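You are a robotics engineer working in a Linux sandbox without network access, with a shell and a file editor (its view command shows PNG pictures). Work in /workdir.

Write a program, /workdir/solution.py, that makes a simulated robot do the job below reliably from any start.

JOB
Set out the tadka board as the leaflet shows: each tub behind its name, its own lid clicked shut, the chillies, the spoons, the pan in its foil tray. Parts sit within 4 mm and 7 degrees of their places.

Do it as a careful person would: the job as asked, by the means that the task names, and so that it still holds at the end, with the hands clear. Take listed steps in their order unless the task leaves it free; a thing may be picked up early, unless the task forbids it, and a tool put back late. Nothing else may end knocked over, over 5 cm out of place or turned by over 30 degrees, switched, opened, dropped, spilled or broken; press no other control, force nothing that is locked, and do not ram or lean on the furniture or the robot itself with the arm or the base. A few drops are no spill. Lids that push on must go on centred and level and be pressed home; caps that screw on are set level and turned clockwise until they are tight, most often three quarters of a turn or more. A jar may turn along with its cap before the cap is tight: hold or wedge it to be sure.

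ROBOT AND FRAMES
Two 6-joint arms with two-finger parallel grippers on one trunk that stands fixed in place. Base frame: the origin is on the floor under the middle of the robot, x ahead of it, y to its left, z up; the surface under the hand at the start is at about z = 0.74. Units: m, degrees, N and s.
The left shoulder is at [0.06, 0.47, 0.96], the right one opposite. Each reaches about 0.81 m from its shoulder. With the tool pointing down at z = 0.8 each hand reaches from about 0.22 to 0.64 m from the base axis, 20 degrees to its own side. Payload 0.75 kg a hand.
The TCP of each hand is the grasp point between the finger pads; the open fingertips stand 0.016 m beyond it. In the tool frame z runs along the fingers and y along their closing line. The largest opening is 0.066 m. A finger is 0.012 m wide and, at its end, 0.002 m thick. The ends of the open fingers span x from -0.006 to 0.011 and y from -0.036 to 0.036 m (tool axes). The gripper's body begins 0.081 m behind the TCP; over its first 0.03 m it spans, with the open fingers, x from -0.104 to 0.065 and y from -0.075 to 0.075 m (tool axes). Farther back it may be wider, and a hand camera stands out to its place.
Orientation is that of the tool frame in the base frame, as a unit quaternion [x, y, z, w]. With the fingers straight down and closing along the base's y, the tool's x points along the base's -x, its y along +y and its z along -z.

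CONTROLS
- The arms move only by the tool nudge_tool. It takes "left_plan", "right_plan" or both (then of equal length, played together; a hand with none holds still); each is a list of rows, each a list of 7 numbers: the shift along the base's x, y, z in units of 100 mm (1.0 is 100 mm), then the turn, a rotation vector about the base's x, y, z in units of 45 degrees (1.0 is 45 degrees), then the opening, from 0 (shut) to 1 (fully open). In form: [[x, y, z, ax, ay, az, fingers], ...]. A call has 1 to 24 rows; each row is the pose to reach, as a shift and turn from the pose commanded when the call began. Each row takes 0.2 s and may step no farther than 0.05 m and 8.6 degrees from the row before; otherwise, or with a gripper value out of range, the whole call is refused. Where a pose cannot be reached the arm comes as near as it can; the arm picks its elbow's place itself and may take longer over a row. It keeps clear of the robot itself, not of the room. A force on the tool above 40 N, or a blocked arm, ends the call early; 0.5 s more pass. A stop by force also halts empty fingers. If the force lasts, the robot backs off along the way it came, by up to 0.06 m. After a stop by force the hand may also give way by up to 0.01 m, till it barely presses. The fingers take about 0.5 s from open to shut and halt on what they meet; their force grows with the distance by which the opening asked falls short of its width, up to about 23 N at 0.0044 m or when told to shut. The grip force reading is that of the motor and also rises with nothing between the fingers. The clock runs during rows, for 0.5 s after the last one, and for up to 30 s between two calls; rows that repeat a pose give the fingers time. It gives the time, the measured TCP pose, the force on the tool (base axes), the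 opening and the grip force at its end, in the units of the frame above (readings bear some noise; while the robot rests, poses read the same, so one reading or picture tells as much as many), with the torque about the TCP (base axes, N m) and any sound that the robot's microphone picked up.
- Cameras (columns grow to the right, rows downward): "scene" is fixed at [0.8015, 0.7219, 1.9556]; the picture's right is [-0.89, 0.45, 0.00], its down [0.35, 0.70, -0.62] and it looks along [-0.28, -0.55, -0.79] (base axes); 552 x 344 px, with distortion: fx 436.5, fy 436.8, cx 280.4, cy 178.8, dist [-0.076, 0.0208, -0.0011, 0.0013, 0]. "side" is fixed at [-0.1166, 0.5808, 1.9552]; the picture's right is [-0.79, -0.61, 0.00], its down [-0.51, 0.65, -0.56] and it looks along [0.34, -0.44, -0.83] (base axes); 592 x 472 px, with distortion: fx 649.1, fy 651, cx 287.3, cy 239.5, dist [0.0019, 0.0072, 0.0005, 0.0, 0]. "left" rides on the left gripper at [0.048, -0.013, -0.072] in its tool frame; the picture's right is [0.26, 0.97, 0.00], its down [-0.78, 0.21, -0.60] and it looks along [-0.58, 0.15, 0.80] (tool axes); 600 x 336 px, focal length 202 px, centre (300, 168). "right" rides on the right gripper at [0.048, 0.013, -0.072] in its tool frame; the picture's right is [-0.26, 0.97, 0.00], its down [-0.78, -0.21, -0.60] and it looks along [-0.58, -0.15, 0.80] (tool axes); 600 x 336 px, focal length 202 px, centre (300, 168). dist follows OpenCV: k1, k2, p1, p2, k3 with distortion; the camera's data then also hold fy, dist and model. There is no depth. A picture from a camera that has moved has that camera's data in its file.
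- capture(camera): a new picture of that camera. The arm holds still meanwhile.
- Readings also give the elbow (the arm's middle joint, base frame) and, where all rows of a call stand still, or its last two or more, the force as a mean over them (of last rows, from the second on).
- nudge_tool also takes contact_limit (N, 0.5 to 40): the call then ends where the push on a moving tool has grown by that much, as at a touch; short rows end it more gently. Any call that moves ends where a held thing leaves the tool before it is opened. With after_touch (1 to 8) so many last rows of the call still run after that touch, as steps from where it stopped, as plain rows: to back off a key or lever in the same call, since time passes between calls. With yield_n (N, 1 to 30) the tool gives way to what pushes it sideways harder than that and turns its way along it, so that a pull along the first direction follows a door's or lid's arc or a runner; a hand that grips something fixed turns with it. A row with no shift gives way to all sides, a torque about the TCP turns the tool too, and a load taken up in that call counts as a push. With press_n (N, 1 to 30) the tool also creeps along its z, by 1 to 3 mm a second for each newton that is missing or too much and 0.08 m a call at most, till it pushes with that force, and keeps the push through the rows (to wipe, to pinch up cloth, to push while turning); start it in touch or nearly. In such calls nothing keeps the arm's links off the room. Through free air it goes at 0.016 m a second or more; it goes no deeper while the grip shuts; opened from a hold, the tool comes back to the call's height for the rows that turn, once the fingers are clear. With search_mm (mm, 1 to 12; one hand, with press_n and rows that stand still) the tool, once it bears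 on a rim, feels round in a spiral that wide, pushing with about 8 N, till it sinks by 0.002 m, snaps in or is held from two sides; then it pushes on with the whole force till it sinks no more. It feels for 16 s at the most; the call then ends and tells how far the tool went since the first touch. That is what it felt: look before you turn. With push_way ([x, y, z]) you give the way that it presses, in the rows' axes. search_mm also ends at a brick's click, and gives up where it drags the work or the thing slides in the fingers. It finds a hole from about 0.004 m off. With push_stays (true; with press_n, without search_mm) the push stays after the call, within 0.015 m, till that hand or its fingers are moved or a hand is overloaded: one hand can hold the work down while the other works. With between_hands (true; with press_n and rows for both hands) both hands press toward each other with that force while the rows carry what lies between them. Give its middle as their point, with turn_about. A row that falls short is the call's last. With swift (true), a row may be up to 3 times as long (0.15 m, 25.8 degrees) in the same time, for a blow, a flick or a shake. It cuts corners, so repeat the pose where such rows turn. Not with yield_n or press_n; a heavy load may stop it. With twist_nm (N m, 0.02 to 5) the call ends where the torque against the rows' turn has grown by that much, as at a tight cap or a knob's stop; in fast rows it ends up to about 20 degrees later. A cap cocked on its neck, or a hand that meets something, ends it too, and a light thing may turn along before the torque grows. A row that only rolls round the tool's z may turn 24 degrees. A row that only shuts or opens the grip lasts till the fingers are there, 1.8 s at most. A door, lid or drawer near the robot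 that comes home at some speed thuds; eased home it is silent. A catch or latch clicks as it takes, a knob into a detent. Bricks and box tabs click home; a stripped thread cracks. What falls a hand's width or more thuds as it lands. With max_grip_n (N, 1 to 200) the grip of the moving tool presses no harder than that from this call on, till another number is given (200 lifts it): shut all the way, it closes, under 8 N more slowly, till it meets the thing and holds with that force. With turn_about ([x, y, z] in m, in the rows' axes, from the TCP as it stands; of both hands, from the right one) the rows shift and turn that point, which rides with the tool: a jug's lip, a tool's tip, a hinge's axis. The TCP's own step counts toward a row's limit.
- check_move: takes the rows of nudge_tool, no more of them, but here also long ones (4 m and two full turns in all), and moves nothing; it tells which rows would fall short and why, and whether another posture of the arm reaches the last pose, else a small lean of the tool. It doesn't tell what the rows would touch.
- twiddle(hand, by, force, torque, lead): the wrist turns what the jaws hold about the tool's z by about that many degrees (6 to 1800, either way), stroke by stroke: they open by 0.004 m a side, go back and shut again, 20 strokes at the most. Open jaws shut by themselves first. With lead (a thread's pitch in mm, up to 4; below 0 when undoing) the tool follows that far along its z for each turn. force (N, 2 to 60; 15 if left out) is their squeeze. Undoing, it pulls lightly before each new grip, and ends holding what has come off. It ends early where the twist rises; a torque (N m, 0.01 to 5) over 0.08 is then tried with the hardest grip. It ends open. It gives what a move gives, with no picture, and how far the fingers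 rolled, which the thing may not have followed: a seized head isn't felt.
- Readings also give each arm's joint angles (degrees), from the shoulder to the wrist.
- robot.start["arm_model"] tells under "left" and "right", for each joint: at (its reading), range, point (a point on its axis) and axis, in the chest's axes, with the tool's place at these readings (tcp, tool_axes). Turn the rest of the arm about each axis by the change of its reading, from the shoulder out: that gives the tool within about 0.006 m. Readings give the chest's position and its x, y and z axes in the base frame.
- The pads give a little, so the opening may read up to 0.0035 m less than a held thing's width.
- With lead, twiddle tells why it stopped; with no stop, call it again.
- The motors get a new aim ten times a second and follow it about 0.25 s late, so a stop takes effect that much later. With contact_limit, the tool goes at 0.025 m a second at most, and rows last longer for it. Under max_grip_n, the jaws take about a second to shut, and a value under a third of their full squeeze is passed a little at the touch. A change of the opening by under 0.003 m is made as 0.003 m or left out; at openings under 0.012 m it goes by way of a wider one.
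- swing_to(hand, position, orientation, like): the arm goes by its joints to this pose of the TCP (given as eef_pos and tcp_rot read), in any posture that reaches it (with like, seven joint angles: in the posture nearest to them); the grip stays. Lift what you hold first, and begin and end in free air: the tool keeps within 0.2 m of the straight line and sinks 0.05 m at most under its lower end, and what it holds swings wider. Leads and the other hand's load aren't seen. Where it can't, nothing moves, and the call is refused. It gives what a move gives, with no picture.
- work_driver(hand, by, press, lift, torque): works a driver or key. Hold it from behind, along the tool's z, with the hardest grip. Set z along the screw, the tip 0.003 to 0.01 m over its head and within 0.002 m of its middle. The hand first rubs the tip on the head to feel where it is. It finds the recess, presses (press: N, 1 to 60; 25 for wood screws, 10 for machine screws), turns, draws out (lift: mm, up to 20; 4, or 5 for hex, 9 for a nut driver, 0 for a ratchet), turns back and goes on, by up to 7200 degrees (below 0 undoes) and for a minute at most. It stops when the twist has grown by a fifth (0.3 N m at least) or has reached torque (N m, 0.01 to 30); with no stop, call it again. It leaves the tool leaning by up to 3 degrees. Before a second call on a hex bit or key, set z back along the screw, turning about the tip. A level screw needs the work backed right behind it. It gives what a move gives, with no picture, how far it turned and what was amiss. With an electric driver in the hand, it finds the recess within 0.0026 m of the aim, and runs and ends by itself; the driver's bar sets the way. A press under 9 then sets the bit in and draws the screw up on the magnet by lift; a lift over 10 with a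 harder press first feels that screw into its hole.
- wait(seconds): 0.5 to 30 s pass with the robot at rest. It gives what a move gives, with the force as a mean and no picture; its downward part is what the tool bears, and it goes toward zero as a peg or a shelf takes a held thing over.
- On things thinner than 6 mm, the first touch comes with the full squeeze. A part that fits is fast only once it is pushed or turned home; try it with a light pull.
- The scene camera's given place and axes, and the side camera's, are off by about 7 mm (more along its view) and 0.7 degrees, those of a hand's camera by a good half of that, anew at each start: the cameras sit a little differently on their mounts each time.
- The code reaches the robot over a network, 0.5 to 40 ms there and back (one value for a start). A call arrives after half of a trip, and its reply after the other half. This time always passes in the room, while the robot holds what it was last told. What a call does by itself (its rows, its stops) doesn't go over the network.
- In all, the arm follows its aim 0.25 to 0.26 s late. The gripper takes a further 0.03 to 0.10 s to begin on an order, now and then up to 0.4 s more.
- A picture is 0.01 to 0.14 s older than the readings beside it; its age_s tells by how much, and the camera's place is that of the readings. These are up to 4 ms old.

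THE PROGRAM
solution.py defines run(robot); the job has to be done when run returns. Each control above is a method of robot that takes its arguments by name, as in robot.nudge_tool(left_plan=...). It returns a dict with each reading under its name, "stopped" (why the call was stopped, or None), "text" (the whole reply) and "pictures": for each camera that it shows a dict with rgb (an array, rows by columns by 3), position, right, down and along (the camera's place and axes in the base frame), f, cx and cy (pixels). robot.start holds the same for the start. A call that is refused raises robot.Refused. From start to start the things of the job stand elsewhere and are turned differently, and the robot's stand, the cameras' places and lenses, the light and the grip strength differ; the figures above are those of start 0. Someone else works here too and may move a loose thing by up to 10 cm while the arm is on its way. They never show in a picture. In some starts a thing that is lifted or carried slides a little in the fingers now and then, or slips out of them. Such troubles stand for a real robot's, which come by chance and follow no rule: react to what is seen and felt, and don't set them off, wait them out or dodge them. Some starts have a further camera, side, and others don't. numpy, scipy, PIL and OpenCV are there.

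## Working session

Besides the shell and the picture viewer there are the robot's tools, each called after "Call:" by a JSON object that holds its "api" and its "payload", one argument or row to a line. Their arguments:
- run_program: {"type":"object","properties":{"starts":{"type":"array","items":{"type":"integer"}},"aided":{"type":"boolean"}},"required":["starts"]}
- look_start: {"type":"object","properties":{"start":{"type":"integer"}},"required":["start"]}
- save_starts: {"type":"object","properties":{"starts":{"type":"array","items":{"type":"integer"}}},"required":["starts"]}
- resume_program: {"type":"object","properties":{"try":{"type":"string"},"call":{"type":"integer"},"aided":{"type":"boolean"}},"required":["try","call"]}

Start 0 reads:
time: 0.0
left_eef_pos: [0.3431, 0.0801, 0.9948]
left_tcp_rot: [0.002, 1.0, 0.008, -0.005]
left_contact_force: [1.0, 0.3, -0.3]
left_ft_torque: [0.01, 0.02, -0.02]
left_gripper_width: 0.0661
left_grip_force: 0.0
left_joint angles: [54.1, 26.2, 0.0, 65.5, 0.0, 89.4, 53.8]
left_elbow: [0.1691, 0.32, 1.2029]
right_eef_pos: [0.3551, -0.2197, 1.0332]
right_tcp_rot: [-0.003, 1.0, -0.004, -0.005]
right_contact_force: [0.3, -0.4, -0.2]
right_ft_torque: [-0.02, 0.03, -0.04]
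right_gripper_width: 0.0661
right_grip_force: 0.0
right_joint angles: [40.3, 5.9, 0.0, 87.8, 0.0, 87.1, 39.9]
right_elbow: [0.129, -0.412, 1.2521]
chest position: [0.0, 0.0002, 0.9599]
chest axes: [[1.0, 0.0004, 0.0], [-0.0004, 1.0, 0.0], [0.0, 0.0, 1.0]]
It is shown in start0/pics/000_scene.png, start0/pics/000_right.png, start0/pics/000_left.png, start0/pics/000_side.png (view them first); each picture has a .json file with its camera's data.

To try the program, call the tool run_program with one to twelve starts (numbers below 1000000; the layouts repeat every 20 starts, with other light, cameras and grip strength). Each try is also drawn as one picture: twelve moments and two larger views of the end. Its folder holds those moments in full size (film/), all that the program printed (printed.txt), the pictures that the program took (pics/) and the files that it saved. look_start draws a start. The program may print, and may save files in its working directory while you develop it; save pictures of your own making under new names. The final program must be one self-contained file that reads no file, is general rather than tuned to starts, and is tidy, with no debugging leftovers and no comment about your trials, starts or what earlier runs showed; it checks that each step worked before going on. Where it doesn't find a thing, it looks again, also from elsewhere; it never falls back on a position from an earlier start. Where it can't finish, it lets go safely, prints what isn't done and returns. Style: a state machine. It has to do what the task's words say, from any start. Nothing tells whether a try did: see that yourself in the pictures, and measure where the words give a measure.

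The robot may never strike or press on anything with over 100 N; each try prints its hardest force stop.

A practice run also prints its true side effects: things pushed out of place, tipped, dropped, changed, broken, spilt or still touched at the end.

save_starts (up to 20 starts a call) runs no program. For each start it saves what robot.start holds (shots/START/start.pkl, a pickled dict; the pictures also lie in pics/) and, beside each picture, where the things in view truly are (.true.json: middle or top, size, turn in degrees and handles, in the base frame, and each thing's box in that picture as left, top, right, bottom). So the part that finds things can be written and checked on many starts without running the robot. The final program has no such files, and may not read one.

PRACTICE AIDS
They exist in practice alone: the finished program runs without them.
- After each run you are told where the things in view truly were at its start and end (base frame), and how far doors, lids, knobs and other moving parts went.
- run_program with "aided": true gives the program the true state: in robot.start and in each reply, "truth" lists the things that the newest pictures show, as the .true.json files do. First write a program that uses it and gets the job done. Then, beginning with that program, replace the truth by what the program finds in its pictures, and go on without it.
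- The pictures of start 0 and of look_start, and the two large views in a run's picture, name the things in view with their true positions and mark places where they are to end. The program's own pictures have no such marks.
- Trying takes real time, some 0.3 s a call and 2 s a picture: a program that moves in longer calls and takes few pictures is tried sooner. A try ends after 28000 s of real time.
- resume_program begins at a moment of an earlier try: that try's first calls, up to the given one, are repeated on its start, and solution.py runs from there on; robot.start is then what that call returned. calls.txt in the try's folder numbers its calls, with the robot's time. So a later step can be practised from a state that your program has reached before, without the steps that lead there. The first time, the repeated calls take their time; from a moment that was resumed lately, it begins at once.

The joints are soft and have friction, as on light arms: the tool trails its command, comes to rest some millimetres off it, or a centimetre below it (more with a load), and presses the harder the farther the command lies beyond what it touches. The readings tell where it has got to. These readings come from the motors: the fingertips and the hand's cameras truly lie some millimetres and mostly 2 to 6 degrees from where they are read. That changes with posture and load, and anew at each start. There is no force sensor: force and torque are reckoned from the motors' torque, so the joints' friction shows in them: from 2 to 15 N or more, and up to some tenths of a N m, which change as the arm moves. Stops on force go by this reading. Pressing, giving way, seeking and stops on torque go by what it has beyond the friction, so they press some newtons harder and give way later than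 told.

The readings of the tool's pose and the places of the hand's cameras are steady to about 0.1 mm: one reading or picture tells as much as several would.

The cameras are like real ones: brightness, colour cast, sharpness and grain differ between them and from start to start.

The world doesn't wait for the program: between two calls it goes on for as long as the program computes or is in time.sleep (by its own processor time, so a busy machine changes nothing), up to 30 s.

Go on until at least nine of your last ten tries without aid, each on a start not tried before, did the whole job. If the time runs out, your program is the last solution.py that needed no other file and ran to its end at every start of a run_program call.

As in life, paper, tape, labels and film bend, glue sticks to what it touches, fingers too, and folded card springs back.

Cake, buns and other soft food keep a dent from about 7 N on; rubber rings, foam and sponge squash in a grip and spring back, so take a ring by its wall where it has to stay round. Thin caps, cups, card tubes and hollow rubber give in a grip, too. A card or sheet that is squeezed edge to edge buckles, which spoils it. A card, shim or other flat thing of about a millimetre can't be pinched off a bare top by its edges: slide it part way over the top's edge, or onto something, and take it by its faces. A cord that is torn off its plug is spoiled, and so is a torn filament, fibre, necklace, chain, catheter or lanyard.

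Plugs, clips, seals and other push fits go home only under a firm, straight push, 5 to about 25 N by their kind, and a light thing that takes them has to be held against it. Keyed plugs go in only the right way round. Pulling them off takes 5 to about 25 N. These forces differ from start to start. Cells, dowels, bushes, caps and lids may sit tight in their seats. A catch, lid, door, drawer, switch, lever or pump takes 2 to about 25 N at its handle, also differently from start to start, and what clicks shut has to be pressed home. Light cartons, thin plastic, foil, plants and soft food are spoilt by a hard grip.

```bash
cd /workdir; ls -laR . | head -50; for f in start0/pics/*.json; do echo $f; cat $f; echo; done; nproc; free -g; python3 -c "import numpy, scipy, cv2, PIL; print(numpy.__version__, scipy.__version__, cv2.__version__, PIL.__version__)"; python3 --version
```

```text
.:
total 16
drwxr-xr-x  4 agent agent 4096 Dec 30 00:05 .
drwxr-xr-x 22 root  root  4096 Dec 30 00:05 ..
drwxr-xr-x  2 agent agent 4096 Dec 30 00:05 pics
drwxr-xr-x  3 agent agent 4096 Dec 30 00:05 start0

./pics:
total 8
drwxr-xr-x 2 agent agent 4096 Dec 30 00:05 .
drwxr-xr-x 4 agent agent 4096 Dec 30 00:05 ..

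./start0:
total 12
drwxr-xr-x 3 agent agent 4096 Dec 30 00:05 .
drwxr-xr-x 4 agent agent 4096 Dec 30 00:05 ..
drwxr-xr-x 2 agent agent 4096 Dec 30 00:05 pics

./start0/pics:
total 1284
drwxr-xr-x 2 agent agent   4096 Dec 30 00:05 .
drwxr-xr-x 3 agent agent   4096 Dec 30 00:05 ..
-rw-r--r-- 1 agent agent    194 Jan  1  1970 000_left.json
-rw-r--r-- 1 agent agent 336149 Jan  1  1970 000_left.png
-rw-r--r-- 1 agent agent    199 Jan  1  1970 000_right.json
-rw-r--r-- 1 agent agent 313739 Jan  1  1970 000_right.png
-rw-r--r-- 1 agent agent    275 Jan  1  1970 000_scene.json
-rw-r--r-- 1 agent agent 259521 Jan  1  1970 000_scene.png
-rw-r--r-- 1 agent agent    273 Jan  1  1970 000_side.json
-rw-r--r-- 1 agent agent 372006 Jan  1  1970 000_side.png
start0/pics/000_left.json
{"position": [0.2954, 0.0663, 1.066], "right": [-0.2519, 0.9676, 0.018], "down": [0.7831, 0.193, 0.591], "along": [0.5684, 0.1629, -0.8064], "f": 202.3, "cx": 300.0, "cy": 168.0, "age_s": 0.028}
start0/pics/000_right.json
{"position": [0.308, -0.2065, 1.1063], "right": [0.2506, 0.9681, -0.011], "down": [0.7838, -0.1962, 0.5893], "along": [0.5683, -0.1563, -0.8078], "f": 202.3, "cx": 300.0, "cy": 168.0, "age_s": 0.016}
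start0/pics/000_scene.json
{"position": [0.8015, 0.7219, 1.9556], "right": [-0.8937, 0.4488, 0.0], "down": [0.3529, 0.7028, -0.6177], "along": [-0.2772, -0.552, -0.7864], "f": 436.5, "cx": 280.4, "cy": 178.8, "fy": 436.8, "dist": [-0.076, 0.0208, -0.0011, 0.0013, 0], "model": "radial", "age_s": 0.035}
start0/pics/000_side.json
{"position": [-0.1166, 0.5808, 1.9552], "right": [-0.7888, -0.6147, 0.0], "down": [-0.5091, 0.6533, -0.5603], "along": [0.3444, -0.442, -0.8283], "f": 649.1, "cx": 287.3, "cy": 239.5, "fy": 651.0, "dist": [0.0019, 0.0072, 0.0005, 0.0, 0], "model": "radial", "age_s": 0.016}
2
               total        used        free      shared  buff/cache   available
Mem:               3           0           3           0           0           3
Swap:              0           0           0
2.3.5 1.16.1 4.12.0 12.3.0
Python 3.13.15
```

View /workdir/start0/pics/000_scene.png

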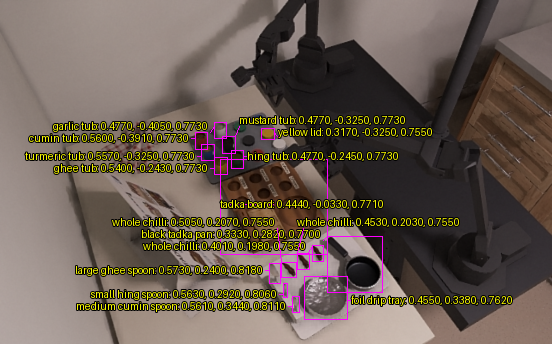

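View /workdir/start0/pics/000_side.png

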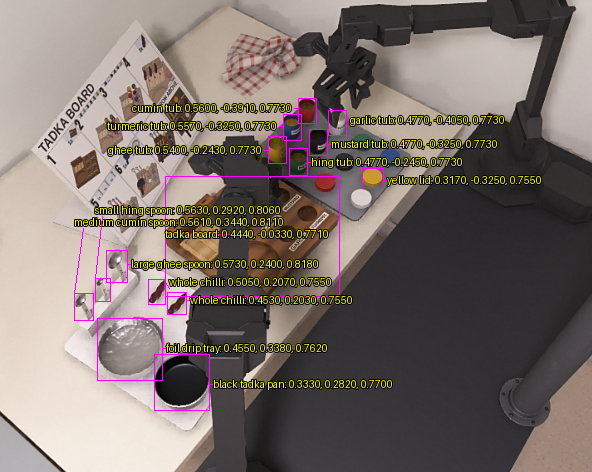

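View /workdir/start0/pics/000_left.png

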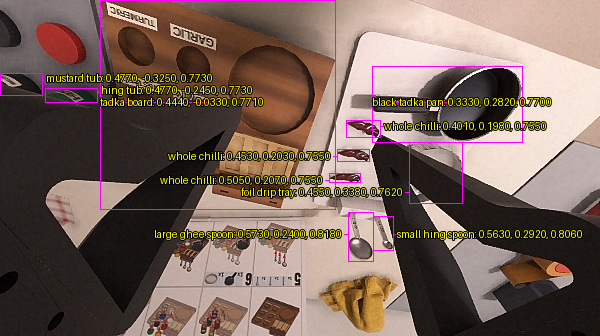

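View /workdir/start0/pics/000_right.png

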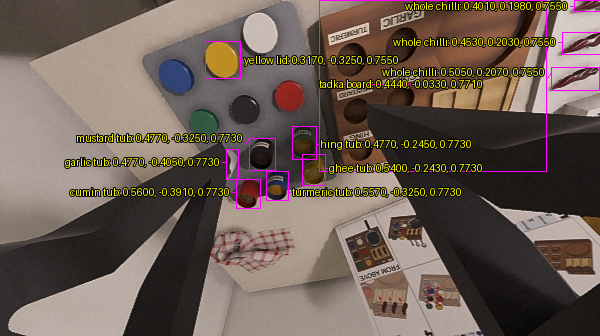

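Call:
{"api": "save_starts", "payload": {
  "starts": [0,1,2,3,4,5,6,7,8,9,10,11,12,13,14,15,16,17,18,19]
}}

```text
shots/0: start.pkl, pics/000_scene.true.json, pics/000_right.true.json, pics/000_left.true.json, pics/000_side.true.json
shots/1: start.pkl, pics/000_scene.true.json, pics/000_right.true.json, pics/000_left.true.json, pics/000_side.true.json
shots/2: start.pkl, pics/000_scene.true.json, pics/000_right.true.json, pics/000_left.true.json, pics/000_side.true.json
shots/3: start.pkl, pics/000_scene.true.json, pics/000_right.true.json, pics/000_left.true.json, pics/000_side.true.json
shots/4: start.pkl, pics/000_scene.true.json, pics/000_right.true.json, pics/000_left.true.json, pics/000_side.true.json
shots/5: start.pkl, pics/000_scene.true.json, pics/000_right.true.json, pics/000_left.true.json, pics/000_side.true.json
shots/6: start.pkl, pics/000_scene.true.json, pics/000_right.true.json, pics/000_left.true.json, pics/000_side.true.json
shots/7: start.pkl, pics/000_scene.true.json, pics/000_right.true.json, pics/000_left.true.json, pics/000_side.true.json
shots/8: start.pkl, pics/000_scene.true.json, pics/000_right.true.json, pics/000_left.true.json, pics/000_side.true.json
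shots/9: start.pkl, pics/000_scene.true.json, pics/000_right.true.json, pics/000_left.true.json, pics/000_side.true.json
shots/10: start.pkl, pics/000_scene.true.json, pics/000_right.true.json, pics/000_left.true.json, pics/000_side.true.json
shots/11: start.pkl, pics/000_scene.true.json, pics/000_right.true.json, pics/000_left.true.json, pics/000_side.true.json
shots/12: start.pkl, pics/000_scene.true.json, pics/000_right.true.json, pics/000_left.true.json, pics/000_side.true.json
shots/13: start.pkl, pics/000_scene.true.json, pics/000_right.true.json, pics/000_left.true.json, pics/000_side.true.json
shots/14: start.pkl, pics/000_scene.true.json, pics/000_right.true.json, pics/000_left.true.json, pics/000_side.true.json
shots/15: start.pkl, pics/000_scene.true.json, pics/000_right.true.json, pics/000_left.true.json, pics/000_side.true.json
shots/16: start.pkl, pics/000_scene.true.json, pics/000_right.true.json, pics/000_left.true.json, pics/000_side.true.json
shots/17: start.pkl, pics/000_scene.true.json, pics/000_right.true.json, pics/000_left.true.json, pics/000_side.true.json
shots/18: start.pkl, pics/000_scene.true.json, pics/000_right.true.json, pics/000_left.true.json, pics/000_side.true.json
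shots/19: start.pkl, pics/000_scene.true.json, pics/000_right.true.json, pics/000_left.true.json, pics/000_side.true.json
```

```bash
cd /workdir; ls -laR shots/0; for f in shots/0/pics/*.true.json; do echo $f; cat $f; echo; done; python3 -c "
import pickle
d=pickle.load(open('shots/0/start.pkl','rb'))
for k,v in d.items():
    if k=='pictures':
        for c,p in v.items(): print(c,{a:(b if a!='rgb' else b.shape) for a,b in p.items()})
    else: print(k,':',v)
"
```

```text
shots/0:
total 2576
drwxr-xr-x  3 agent agent    4096 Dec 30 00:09 .
drwxr-xr-x 22 agent agent    4096 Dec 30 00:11 ..
drwxr-xr-x  2 agent agent    4096 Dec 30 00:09 pics
-rw-r--r--  1 agent agent 2622831 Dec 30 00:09 start.pkl

shots/0/pics:
total 1272
drwxr-xr-x 2 agent agent   4096 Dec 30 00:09 .
drwxr-xr-x 3 agent agent   4096 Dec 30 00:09 ..
-rw-r--r-- 1 agent agent    194 Jan  1  1970 000_left.json
-rw-r--r-- 1 agent agent 336009 Jan  1  1970 000_left.png
-rw-r--r-- 1 agent agent   2654 Jan  1  1970 000_left.true.json
-rw-r--r-- 1 agent agent    199 Jan  1  1970 000_right.json
-rw-r--r-- 1 agent agent 308908 Jan  1  1970 000_right.png
-rw-r--r-- 1 agent agent   2683 Jan  1  1970 000_right.true.json
-rw-r--r-- 1 agent agent    275 Jan  1  1970 000_scene.json
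-rw-r--r-- 1 agent agent 242165 Jan  1  1970 000_scene.png
-rw-r--r-- 1 agent agent   2839 Jan  1  1970 000_scene.true.json
-rw-r--r-- 1 agent agent    273 Jan  1  1970 000_side.json
-rw-r--r-- 1 agent agent 362547 Jan  1  1970 000_side.png
-rw-r--r-- 1 agent agent   2805 Jan  1  1970 000_side.true.json
shots/0/pics/000_left.true.json
{"time_s": 0.0, "things": [{"name": "tadka board", "centre": [0.444, -0.033, 0.771], "size": [0.29, 0.26, 0.062], "yaw": -92.0, "tilt": 0, "foot_top_z": [0.74, 0.802], "box": [100, 0, 335, 209]}, {"name": "ghee tub", "centre": [0.54, -0.243, 0.773], "size": [0.042, 0.042, 0.048], "yaw": -62.0, "tilt": 0, "foot_top_z": [0.749, 0.797]}, {"name": "hing tub", "centre": [0.477, -0.245, 0.773], "size": [0.042, 0.042, 0.048], "yaw": -90.0, "tilt": 0, "foot_top_z": [0.749, 0.797], "box": [45, 88, 97, 102]}, {"name": "cumin tub", "centre": [0.56, -0.391, 0.773], "size": [0.042, 0.042, 0.048], "yaw": 8.0, "tilt": 0, "foot_top_z": [0.749, 0.797]}, {"name": "mustard tub", "centre": [0.477, -0.325, 0.773], "size": [0.042, 0.042, 0.048], "yaw": -90.0, "tilt": 0, "foot_top_z": [0.749, 0.797], "box": [0, 73, 42, 95]}, {"name": "garlic tub", "centre": [0.477, -0.405, 0.773], "size": [0.042, 0.042, 0.048], "yaw": -90.0, "tilt": 0, "foot_top_z": [0.749, 0.797]}, {"name": "turmeric tub", "centre": [0.557, -0.325, 0.773], "size": [0.042, 0.042, 0.048], "yaw": -90.0, "tilt": 0, "foot_top_z": [0.749, 0.797]}, {"name": "large ghee spoon", "centre": [0.573, 0.24, 0.818], "size": [0.042, 0.015, 0.13], "yaw": -85.0, "tilt": 2, "foot_top_z": [0.752, 0.883], "box": [348, 212, 373, 261]}, {"name": "medium cumin spoon", "centre": [0.561, 0.344, 0.811], "size": [0.029, 0.011, 0.117], "yaw": -85.0, "tilt": 2, "foot_top_z": [0.753, 0.87]}, {"name": "small hing spoon", "centre":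 [0.563, 0.292, 0.806], "size": [0.018, 0.007, 0.106], "yaw": -85.0, "tilt": 1, "foot_top_z": [0.753, 0.859], "box": [373, 216, 393, 250]}, {"name": "foil drip tray", "centre": [0.455, 0.338, 0.762], "size": [0.122, 0.122, 0.027], "yaw": -85.0, "tilt": 0, "foot_top_z": [0.749, 0.776], "box": [409, 142, 462, 203]}, {"name": "black tadka pan", "centre": [0.333, 0.282, 0.77], "size": [0.201, 0.106, 0.043], "yaw": -77.0, "tilt": 0, "foot_top_z": [0.749, 0.792], "handles": [[0.346, 0.226, 0.784]], "box": [372, 66, 522, 142]}, {"name": "whole chilli", "centre": [0.401, 0.198, 0.755], "size": [0.06, 0.02, 0.012], "yaw": -94.0, "tilt": 0, "foot_top_z": [0.749, 0.761], "box": [346, 120, 380, 137]}, {"name": "whole chilli", "centre": [0.453, 0.203, 0.755], "size": [0.06, 0.02, 0.012], "yaw": -85.0, "tilt": 0, "foot_top_z": [0.749, 0.761], "box": [337, 149, 369, 161]}, {"name": "whole chilli", "centre": [0.505, 0.207, 0.755], "size": [0.06, 0.02, 0.012], "yaw": -76.0, "tilt": 0, "foot_top_z": [0.749, 0.761], "box": [329, 173, 360, 182]}, {"name": "yellow lid", "centre": [0.317, -0.325, 0.755], "size": [0.048, 0.048, 0.013], "yaw": 90.0, "tilt": 0, "foot_top_z": [0.749, 0.762]}]}
shots/0/pics/000_right.true.json
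{"time_s": 0.0, "things": [{"name": "tadka board", "centre": [0.444, -0.033, 0.771], "size": [0.29, 0.26, 0.062], "yaw": -92.0, "tilt": 0, "foot_top_z": [0.74, 0.802], "box": [319, 0, 546, 171]}, {"name": "ghee tub", "centre": [0.54, -0.243, 0.773], "size": [0.042, 0.042, 0.048], "yaw": -62.0, "tilt": 0, "foot_top_z": [0.749, 0.797], "box": [302, 154, 325, 185]}, {"name": "hing tub", "centre": [0.477, -0.245, 0.773], "size": [0.042, 0.042, 0.048], "yaw": -90.0, "tilt": 0, "foot_top_z": [0.749, 0.797], "box": [292, 126, 316, 159]}, {"name": "cumin tub", "centre": [0.56, -0.391, 0.773], "size": [0.042, 0.042, 0.048], "yaw": 8.0, "tilt": 0, "foot_top_z": [0.749, 0.797], "box": [236, 179, 260, 208]}, {"name": "mustard tub", "centre": [0.477, -0.325, 0.773], "size": [0.042, 0.042, 0.048], "yaw": -90.0, "tilt": 0, "foot_top_z": [0.749, 0.797], "box": [249, 138, 275, 170]}, {"name": "garlic tub", "centre": [0.477, -0.405, 0.773], "size": [0.042, 0.042, 0.048], "yaw": -90.0, "tilt": 0, "foot_top_z": [0.749, 0.797], "box": [226, 149, 238, 179]}, {"name": "turmeric tub", "centre": [0.557, -0.325, 0.773], "size": [0.042, 0.042, 0.048], "yaw": -90.0, "tilt": 0, "foot_top_z": [0.749, 0.797], "box": [266, 171, 288, 200]}, {"name": "large ghee spoon", "centre": [0.573, 0.24, 0.818], "size": [0.042, 0.015, 0.13], "yaw": -85.0, "tilt": 2, "foot_top_z": [0.752, 0.883]}, {"name": "medium cumin spoon", "centre": [0.561, 0.344, 0.811], "size": [0.029, 0.011, 0.117], "yaw": -85.0, "tilt": 2, "foot_top_z": [0.753, 0.87]}, {"name": "small hing spoon", "centre": [0.563, 0.292, 0.806], "size": [0.018, 0.007, 0.106], "yaw": -85.0, "tilt": 1, "foot_top_z": [0.753, 0.859]}, {"name": "foil drip tray", "centre": [0.455, 0.338, 0.762], "size": [0.122, 0.122, 0.027], "yaw": -85.0, "tilt": 0, "foot_top_z":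 [0.749, 0.776]}, {"name": "black tadka pan", "centre": [0.333, 0.282, 0.77], "size": [0.201, 0.106, 0.043], "yaw": -77.0, "tilt": 0, "foot_top_z": [0.749, 0.792], "handles": [[0.346, 0.226, 0.784]]}, {"name": "whole chilli", "centre": [0.401, 0.198, 0.755], "size": [0.06, 0.02, 0.012], "yaw": -94.0, "tilt": 0, "foot_top_z": [0.749, 0.761], "box": [574, 0, 600, 11]}, {"name": "whole chilli", "centre": [0.453, 0.203, 0.755], "size": [0.06, 0.02, 0.012], "yaw": -85.0, "tilt": 0, "foot_top_z": [0.749, 0.761], "box": [562, 32, 600, 54]}, {"name": "whole chilli", "centre": [0.505, 0.207, 0.755], "size": [0.06, 0.02, 0.012], "yaw": -76.0, "tilt": 0, "foot_top_z": [0.749, 0.761], "box": [551, 67, 599, 90]}, {"name": "yellow lid", "centre": [0.317, -0.325, 0.755], "size": [0.048, 0.048, 0.013], "yaw": 90.0, "tilt": 0, "foot_top_z": [0.749, 0.762], "box": [205, 41, 240, 78]}]}
shots/0/pics/000_scene.true.json
{"time_s": 0.0, "things": [{"name": "tadka board", "centre": [0.444, -0.033, 0.771], "size": [0.29, 0.26, 0.062], "yaw": -92.0, "tilt": 0, "foot_top_z": [0.74, 0.802], "box": [220, 159, 327, 254]}, {"name": "ghee tub", "centre": [0.54, -0.243, 0.773], "size": [0.042, 0.042, 0.048], "yaw": -62.0, "tilt": 0, "foot_top_z": [0.749, 0.797], "box": [214, 157, 227, 174]}, {"name": "hing tub", "centre": [0.477, -0.245, 0.773], "size": [0.042, 0.042, 0.048], "yaw": -90.0, "tilt": 0, "foot_top_z": [0.749, 0.797], "box": [231, 150, 243, 168]}, {"name": "cumin tub", "centre": [0.56, -0.391, 0.773], "size": [0.042, 0.042, 0.048], "yaw": 8.0, "tilt": 0, "foot_top_z": [0.749, 0.797], "box": [195, 132, 207, 149]}, {"name": "mustard tub", "centre": [0.477, -0.325, 0.773], "size": [0.042, 0.042, 0.048], "yaw": -90.0, "tilt": 0, "foot_top_z": [0.749, 0.797], "box": [222, 136, 235, 153]}, {"name":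 "garlic tub", "centre": [0.477, -0.405, 0.773], "size": [0.042, 0.042, 0.048], "yaw": -90.0, "tilt": 0, "foot_top_z": [0.749, 0.797], "box": [214, 122, 226, 138]}, {"name": "turmeric tub", "centre": [0.557, -0.325, 0.773], "size": [0.042, 0.042, 0.048], "yaw": -90.0, "tilt": 0, "foot_top_z": [0.749, 0.797], "box": [201, 144, 214, 160]}, {"name": "large ghee spoon", "centre": [0.573, 0.24, 0.818], "size": [0.042, 0.015, 0.13], "yaw": -85.0, "tilt": 2, "foot_top_z": [0.752, 0.883], "box": [269, 263, 280, 283]}, {"name": "medium cumin spoon", "centre": [0.561, 0.344, 0.811], "size": [0.029, 0.011, 0.117], "yaw": -85.0, "tilt": 2, "foot_top_z": [0.753, 0.87], "box": [292, 296, 299, 312]}, {"name": "small hing spoon", "centre": [0.563, 0.292, 0.806], "size": [0.018, 0.007, 0.106], "yaw": -85.0, "tilt": 1, "foot_top_z": [0.753, 0.859], "box": [283, 283, 287, 297]}, {"name": "foil drip tray", "centre": [0.455, 0.338, 0.762], "size": [0.122, 0.122, 0.027], "yaw": -85.0, "tilt": 0, "foot_top_z": [0.749, 0.776], "box": [304, 276, 347, 319]}, {"name": "black tadka pan", "centre": [0.333, 0.282, 0.77], "size": [0.201, 0.106, 0.043], "yaw": -77.0, "tilt": 0, "foot_top_z": [0.749, 0.792], "handles": [[0.346, 0.226, 0.784]], "box": [327, 236, 382, 292]}, {"name": "whole chilli", "centre": [0.401, 0.198, 0.755], "size": [0.06, 0.02, 0.012], "yaw": -94.0, "tilt": 0, "foot_top_z": [0.749, 0.761], "box": [312, 245, 323, 261]}, {"name": "whole chilli", "centre": [0.453, 0.203, 0.755], "size": [0.06, 0.02, 0.012], "yaw": -85.0, "tilt": 0, "foot_top_z": [0.749, 0.761], "box": [297, 253, 309, 269]}, {"name": "whole chilli", "centre": [0.505, 0.207, 0.755], "size": [0.06, 0.02, 0.012], "yaw": -76.0, "tilt": 0, "foot_top_z": [0.749, 0.761], "box": [281, 262, 296, 277]}, {"name": "yellow lid", "centre":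 [0.317, -0.325, 0.755], "size": [0.048, 0.048, 0.013], "yaw": 90.0, "tilt": 0, "foot_top_z": [0.749, 0.762], "box": [261, 128, 274, 139]}]}
shots/0/pics/000_side.true.json
{"time_s": 0.0, "things": [{"name": "tadka board", "centre": [0.444, -0.033, 0.771], "size": [0.29, 0.26, 0.062], "yaw": -92.0, "tilt": 0, "foot_top_z": [0.74, 0.802], "box": [165, 176, 339, 296]}, {"name": "ghee tub", "centre": [0.54, -0.243, 0.773], "size": [0.042, 0.042, 0.048], "yaw": -62.0, "tilt": 0, "foot_top_z": [0.749, 0.797], "box": [268, 136, 286, 163]}, {"name": "hing tub", "centre": [0.477, -0.245, 0.773], "size": [0.042, 0.042, 0.048], "yaw": -90.0, "tilt": 0, "foot_top_z": [0.749, 0.797], "box": [289, 148, 307, 175]}, {"name": "cumin tub", "centre": [0.56, -0.391, 0.773], "size": [0.042, 0.042, 0.048], "yaw": 8.0, "tilt": 0, "foot_top_z": [0.749, 0.797], "box": [298, 98, 316, 123]}, {"name": "mustard tub", "centre": [0.477, -0.325, 0.773], "size": [0.042, 0.042, 0.048], "yaw": -90.0, "tilt": 0, "foot_top_z": [0.749, 0.797], "box": [309, 129, 327, 155]}, {"name": "garlic tub", "centre": [0.477, -0.405, 0.773], "size": [0.042, 0.042, 0.048], "yaw": -90.0, "tilt": 0, "foot_top_z": [0.749, 0.797], "box": [328, 110, 346, 135]}, {"name": "turmeric tub", "centre": [0.557, -0.325, 0.773], "size": [0.042, 0.042, 0.048], "yaw": -90.0, "tilt": 0, "foot_top_z": [0.749, 0.797], "box": [283, 114, 301, 140]}, {"name": "large ghee spoon", "centre": [0.573, 0.24, 0.818], "size": [0.042, 0.015, 0.13], "yaw": -85.0, "tilt": 2, "foot_top_z": [0.752, 0.883], "box": [106, 250, 127, 282]}, {"name": "medium cumin spoon", "centre": [0.561, 0.344, 0.811], "size": [0.029, 0.011, 0.117], "yaw": -85.0, "tilt": 2, "foot_top_z": [0.753, 0.87], "box": [74, 293, 93, 320]}, {"name": "small hing spoon", "centre": [0.563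, 0.292, 0.806], "size": [0.018, 0.007, 0.106], "yaw": -85.0, "tilt": 1, "foot_top_z": [0.753, 0.859], "box": [95, 278, 110, 301]}, {"name": "foil drip tray", "centre": [0.455, 0.338, 0.762], "size": [0.122, 0.122, 0.027], "yaw": -85.0, "tilt": 0, "foot_top_z": [0.749, 0.776], "box": [97, 318, 162, 380]}, {"name": "black tadka pan", "centre": [0.333, 0.282, 0.77], "size": [0.201, 0.106, 0.043], "yaw": -77.0, "tilt": 0, "foot_top_z": [0.749, 0.792], "handles": [[0.346, 0.226, 0.784]], "box": [154, 354, 209, 410]}, {"name": "whole chilli", "centre": [0.401, 0.198, 0.755], "size": [0.06, 0.02, 0.012], "yaw": -94.0, "tilt": 0, "foot_top_z": [0.749, 0.761]}, {"name": "whole chilli", "centre": [0.453, 0.203, 0.755], "size": [0.06, 0.02, 0.012], "yaw": -85.0, "tilt": 0, "foot_top_z": [0.749, 0.761], "box": [167, 292, 186, 314]}, {"name": "whole chilli", "centre": [0.505, 0.207, 0.755], "size": [0.06, 0.02, 0.012], "yaw": -76.0, "tilt": 0, "foot_top_z": [0.749, 0.761], "box": [148, 279, 165, 304]}, {"name": "yellow lid", "centre": [0.317, -0.325, 0.755], "size": [0.048, 0.048, 0.013], "yaw": 90.0, "tilt": 0, "foot_top_z": [0.749, 0.762], "box": [362, 168, 383, 187]}]}
stopped : None
text : time: 0.0
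left_eef_pos: [0.3431, 0.0801, 0.9948]
left_tcp_rot: [0.002, 1.0, 0.008, -0.005]
left_contact_force: [1.0, 0.3, -0.3]
left_ft_torque: [0.01, 0.02, -0.02]
left_gripper_width: 0.0661
left_grip_force: 0.0
left_joint angles: [54.1, 26.2, 0.0, 65.5, 0.0, 89.4, 53.8]
left_elbow: [0.1691, 0.32, 1.2029]
right_eef_pos: [0.3551, -0.2197, 1.0332]
right_tcp_rot: [-0.003, 1.0, -0.004, -0.005]
right_contact_force: [0.3, -0.4, -0.2]
right_ft_torque: [-0.02, 0.03, -0.04]
right_gripper_width: 0.0661
right_grip_force: 0.0
right_joint angles: [40.3, 5.9, 0.0, 87.8, 0.0, 87.1, 39.9]
right_elbow: [0.129, -0.412, 1.2521]
chest position: [0.0, 0.0002, 0.9599]
chest axes: [[1.0, 0.0004, 0.0], [-0.0004, 1.0, 0.0], [0.0, 0.0, 1.0]]
time : 0.0
left_eef_pos : [0.3431, 0.0801, 0.9948]
left_tcp_rot : [0.002, 1.0, 0.008, -0.005]
left_contact_force : [1.0, 0.3, -0.3]
left_ft_torque : [0.01, 0.02, -0.02]
left_gripper_width : 0.0661
left_grip_force : 0.0
left_joint angles : [54.1, 26.2, 0.0, 65.5, 0.0, 89.4, 53.8]
left_elbow : [0.1691, 0.32, 1.2029]
right_eef_pos : [0.3551, -0.2197, 1.0332]
right_tcp_rot : [-0.003, 1.0, -0.004, -0.005]
right_contact_force : [0.3, -0.4, -0.2]
right_ft_torque : [-0.02, 0.03, -0.04]
right_gripper_width : 0.0661
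right_grip_force : 0.0
right_joint angles : [40.3, 5.9, 0.0, 87.8, 0.0, 87.1, 39.9]
right_elbow : [0.129, -0.412, 1.2521]
chest position : [0.0, 0.0002, 0.9599]
chest axes : [[1.0, 0.0004, 0.0], [-0.0004, 1.0, 0.0], [0.0, 0.0, 1.0]]
scene {'position': array([0.8015, 0.7219, 1.9556]), 'right': array([-0.8937,  0.4488,  0.    ]), 'down': array([ 0.3529,  0.7028, -0.6177]), 'along': array([-0.2772, -0.552 , -0.7864]), 'f': 436.5, 'cx': 280.4, 'cy': 178.8, 'fy': 436.8, 'dist': array([-0.076 ,  0.0208, -0.0011,  0.0013,  0.    ]), 'model': 'radial', 'age_s': 0.035, 'rgb': (344, 552, 3)}
right {'position': array([ 0.308 , -0.2065,  1.1063]), 'right': array([ 0.2506,  0.9681, -0.011 ]), 'down': array([ 0.7838, -0.1962,  0.5893]), 'along': array([ 0.5683, -0.1563, -0.8078]), 'f': 202.3, 'cx': 300.0, 'cy': 168.0, 'age_s': 0.016, 'rgb': (336, 600, 3)}
left {'position': array([0.2954, 0.0663, 1.066 ]), 'right': array([-0.2519,  0.9676,  0.018 ]), 'down': array([0.7831, 0.193 , 0.591 ]), 'along': array([ 0.5684,  0.1629, -0.8064]), 'f': 202.3, 'cx': 300.0, 'cy': 168.0, 'age_s': 0.028, 'rgb': (336, 600, 3)}
side {'position': array([-0.1166,  0.5808,  1.9552]), 'right': array([-0.7888, -0.6147,  0.    ]), 'down': array([-0.5091,  0.6533, -0.5603]), 'along': array([ 0.3444, -0.442 , -0.8283]), 'f': 649.1, 'cx': 287.3, 'cy': 239.5, 'fy': 651.0, 'dist': array([0.0019, 0.0072, 0.0005, 0.    , 0.    ]), 'model': 'radial', 'age_s': 0.016, 'rgb': (472, 592, 3)}
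arm_model : {'left': {'at': [54.07, 26.17, 0.0, 65.45, -0.01, 89.43, 53.77], 'range': [[-175.0, 175.0], [-104.0, 70.0], [0.0, 0.0], [2.0, 178.0], [-175.0, 175.0], [-105.0, 126.0], [-175.0, 175.0]], 'point': [[0.06, 0.47, -0.048], [0.06, 0.47, 0.0], [0.06, 0.47, 0.0], [0.169, 0.3196, 0.243], [0.2863, 0.1577, 0.2373], [0.345, 0.0768, 0.2345], [0.3439, 0.0783, 0.1297]], 'axis': [[0.0, 0.0, -1.0], [0.8097, 0.5868, 0.0], [0.0, 0.0, 0.0], [0.8097, 0.5868, 0.0], [-0.5866, 0.8094, 0.0284], [0.8097, 0.5868, 0.0002], [0.0107, -0.015, 0.9998]], 'slides': [False, False, False, False, False, False, False], 'tcp': [0.3429, 0.0798, 0.0348], 'tool_axes': [[-0.9999, 0.0043, 0.01], [0.0045, 0.9999, 0.015], [-0.0099, 0.015, -0.9998]]}, 'right': {'at': [40.28, 5.91, 0.0, 87.78, 0.02, 87.13, 39.93], 'range': [[-175.0, 175.0], [-104.0, 70.0], [0.0, 0.0], [2.0, 178.0], [-175.0, 175.0], [-105.0, 126.0], [-175.0, 175.0]], 'point': [[0.06, -0.47, -0.0481], [0.06, -0.47, 0.0], [0.06, -0.47, 0.0], [0.1288, -0.4117, 0.2923], [0.281, -0.2827, 0.2794], [0.3572, -0.2182, 0.273], [0.356, -0.2191, 0.1682]], 'axis': [[0.0, 0.0, 1.0], [-0.6465, 0.7629, 0.0], [0.0, 0.0, 0.0], [-0.6465, 0.7629, 0.0], [0.7614, 0.6451, -0.0644], [-0.6465, 0.763, 0.0004], [-0.0111, -0.0089, -0.9999]], 'slides': [False, False, False, False, False, False, False], 'tcp': [0.355, -0.22, 0.0732], 'tool_axes': [[-0.9999, -0.0052, 0.0104], [-0.0053, 0.9999, -0.0089], [-0.0103, -0.0089, -0.9999]]}}
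```

```bash
cd /workdir; mkdir -p tools view; cat > tools/mont.py <<'E'
import pickle,cv2,numpy as np,sys
def load(s): return pickle.load(open(f'/workdir/shots/{s}/start.pkl','rb'))
def up(im,k): return cv2.resize(im,None,fx=k,fy=k,interpolation=cv2.INTER_CUBIC)
def save(n,im): cv2.imwrite(f'/workdir/view/{n}.png',im[...,::-1])
E
python3 -c "
import sys; sys.path.insert(0,'tools')
from mont import *
d=load(0)
for c in ['scene','side','left','right']:
    save('s0_'+c,up(d['pictures'][c]['rgb'],3))
for s in range(20):
    d=load(s); print(s,[(c,p['rgb'].shape,np.round(p['position'],2).tolist(),p['f']) for c,p in d['pictures'].items() if c in('scene','side')], d['pictures']['left']['f'],d['pictures']['left']['rgb'].shape)
"
```

```text
0 [('scene', (344, 552, 3), [0.8, 0.72, 1.96], 436.5), ('side', (472, 592, 3), [-0.12, 0.58, 1.96], 649.1)] 202.3 (336, 600, 3)
1 [('scene', (344, 552, 3), [0.85, 0.64, 1.56], 366.8), ('side', (472, 592, 3), [0.13, 0.12, 1.8], 526.2)] 202.3 (336, 600, 3)
2 [('scene', (344, 552, 3), [0.19, -0.42, 1.69], 365.5), ('side', (472, 592, 3), [0.65, 0.06, 1.84], 558.2)] 202.3 (336, 600, 3)
3 [('scene', (344, 552, 3), [-0.26, 0.85, 2.22], 440.8), ('side', (472, 592, 3), [0.26, -0.25, 1.8], 428.7)] 202.3 (336, 600, 3)
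4 [('scene', (344, 552, 3), [-0.44, 1.11, 1.84], 440.8), ('side', (472, 592, 3), [0.62, -0.22, 2.18], 649.1)] 202.3 (336, 600, 3)
5 [('scene', (344, 552, 3), [0.82, -0.44, 1.63], 387.0), ('side', (472, 592, 3), [0.1, -0.09, 2.17], 649.1)] 202.3 (336, 600, 3)
6 [('scene', (344, 552, 3), [0.34, -0.51, 1.69], 321.0), ('side', (472, 592, 3), [0.28, 0.29, 1.79], 438.9)] 202.3 (336, 600, 3)
7 [('scene', (344, 552, 3), [0.57, 0.85, 1.4], 365.2), ('side', (472, 592, 3), [0.17, 0.22, 1.83], 544.1)] 202.3 (336, 600, 3)
8 [('scene', (344, 552, 3), [0.81, 0.71, 1.39], 407.2), ('side', (472, 592, 3), [0.14, -0.32, 2.16], 649.1)] 202.3 (336, 600, 3)
9 [('scene', (344, 552, 3), [0.97, 0.74, 1.79], 440.8), ('side', (472, 592, 3), [0.24, 0.1, 1.8], 503.9)] 202.3 (336, 600, 3)
10 [('scene', (344, 552, 3), [0.24, 0.68, 1.44], 345.6), ('side', (472, 592, 3), [0.27, -0.31, 1.81], 452.5)] 202.3 (336, 600, 3)
11 [('scene', (344, 552, 3), [0.81, 0.5, 1.56], 361.3), ('side', (472, 592, 3), [0.27, 0.08, 1.83], 434.4)] 202.3 (336, 600, 3)
12 [('scene', (344, 552, 3), [0.32, 0.77, 1.48], 324.9), ('side', (472, 592, 3), [0.29, 0.26, 1.81], 482.9)] 202.3 (336, 600, 3)
13 [('scene', (344, 552, 3), [-0.63, 1.06, 1.77], 440.8), ('side', (472, 592, 3), [0.52, 0.19, 1.85], 401.7)] 202.3 (336, 600, 3)
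14 [('scene', (344, 552, 3), [0.15, 0.79, 1.39], 354.0), ('side', (472, 592, 3), [0.68, -0.1, 1.81], 515.3)] 202.3 (336, 600, 3)
15 [('scene', (344, 552, 3), [0.86, 0.7, 1.48], 374.7), ('side', (472, 592, 3), [0.22, 0.11, 1.85], 513.8)] 202.3 (336, 600, 3)
16 [('scene', (344, 552, 3), [0.73, 0.66, 1.51], 359.9), ('side', (472, 592, 3), [-0.42, 1.04, 1.99], 649.1)] 202.3 (336, 600, 3)
17 [('scene', (344, 552, 3), [0.08, 0.66, 1.94], 414.6), ('side', (472, 592, 3), [0.62, 0.24, 1.81], 424.7)] 202.3 (336, 600, 3)
18 [('scene', (344, 552, 3), [0.68, 0.77, 1.44], 367.2), ('side', (472, 592, 3), [0.09, 0.86, 1.19], 593.1)] 202.3 (336, 600, 3)
19 [('scene', (344, 552, 3), [0.17, 0.65, 1.44], 336.7), ('side', (472, 592, 3), [0.22, 0.03, 1.82], 491.4)] 202.3 (336, 600, 3)
```

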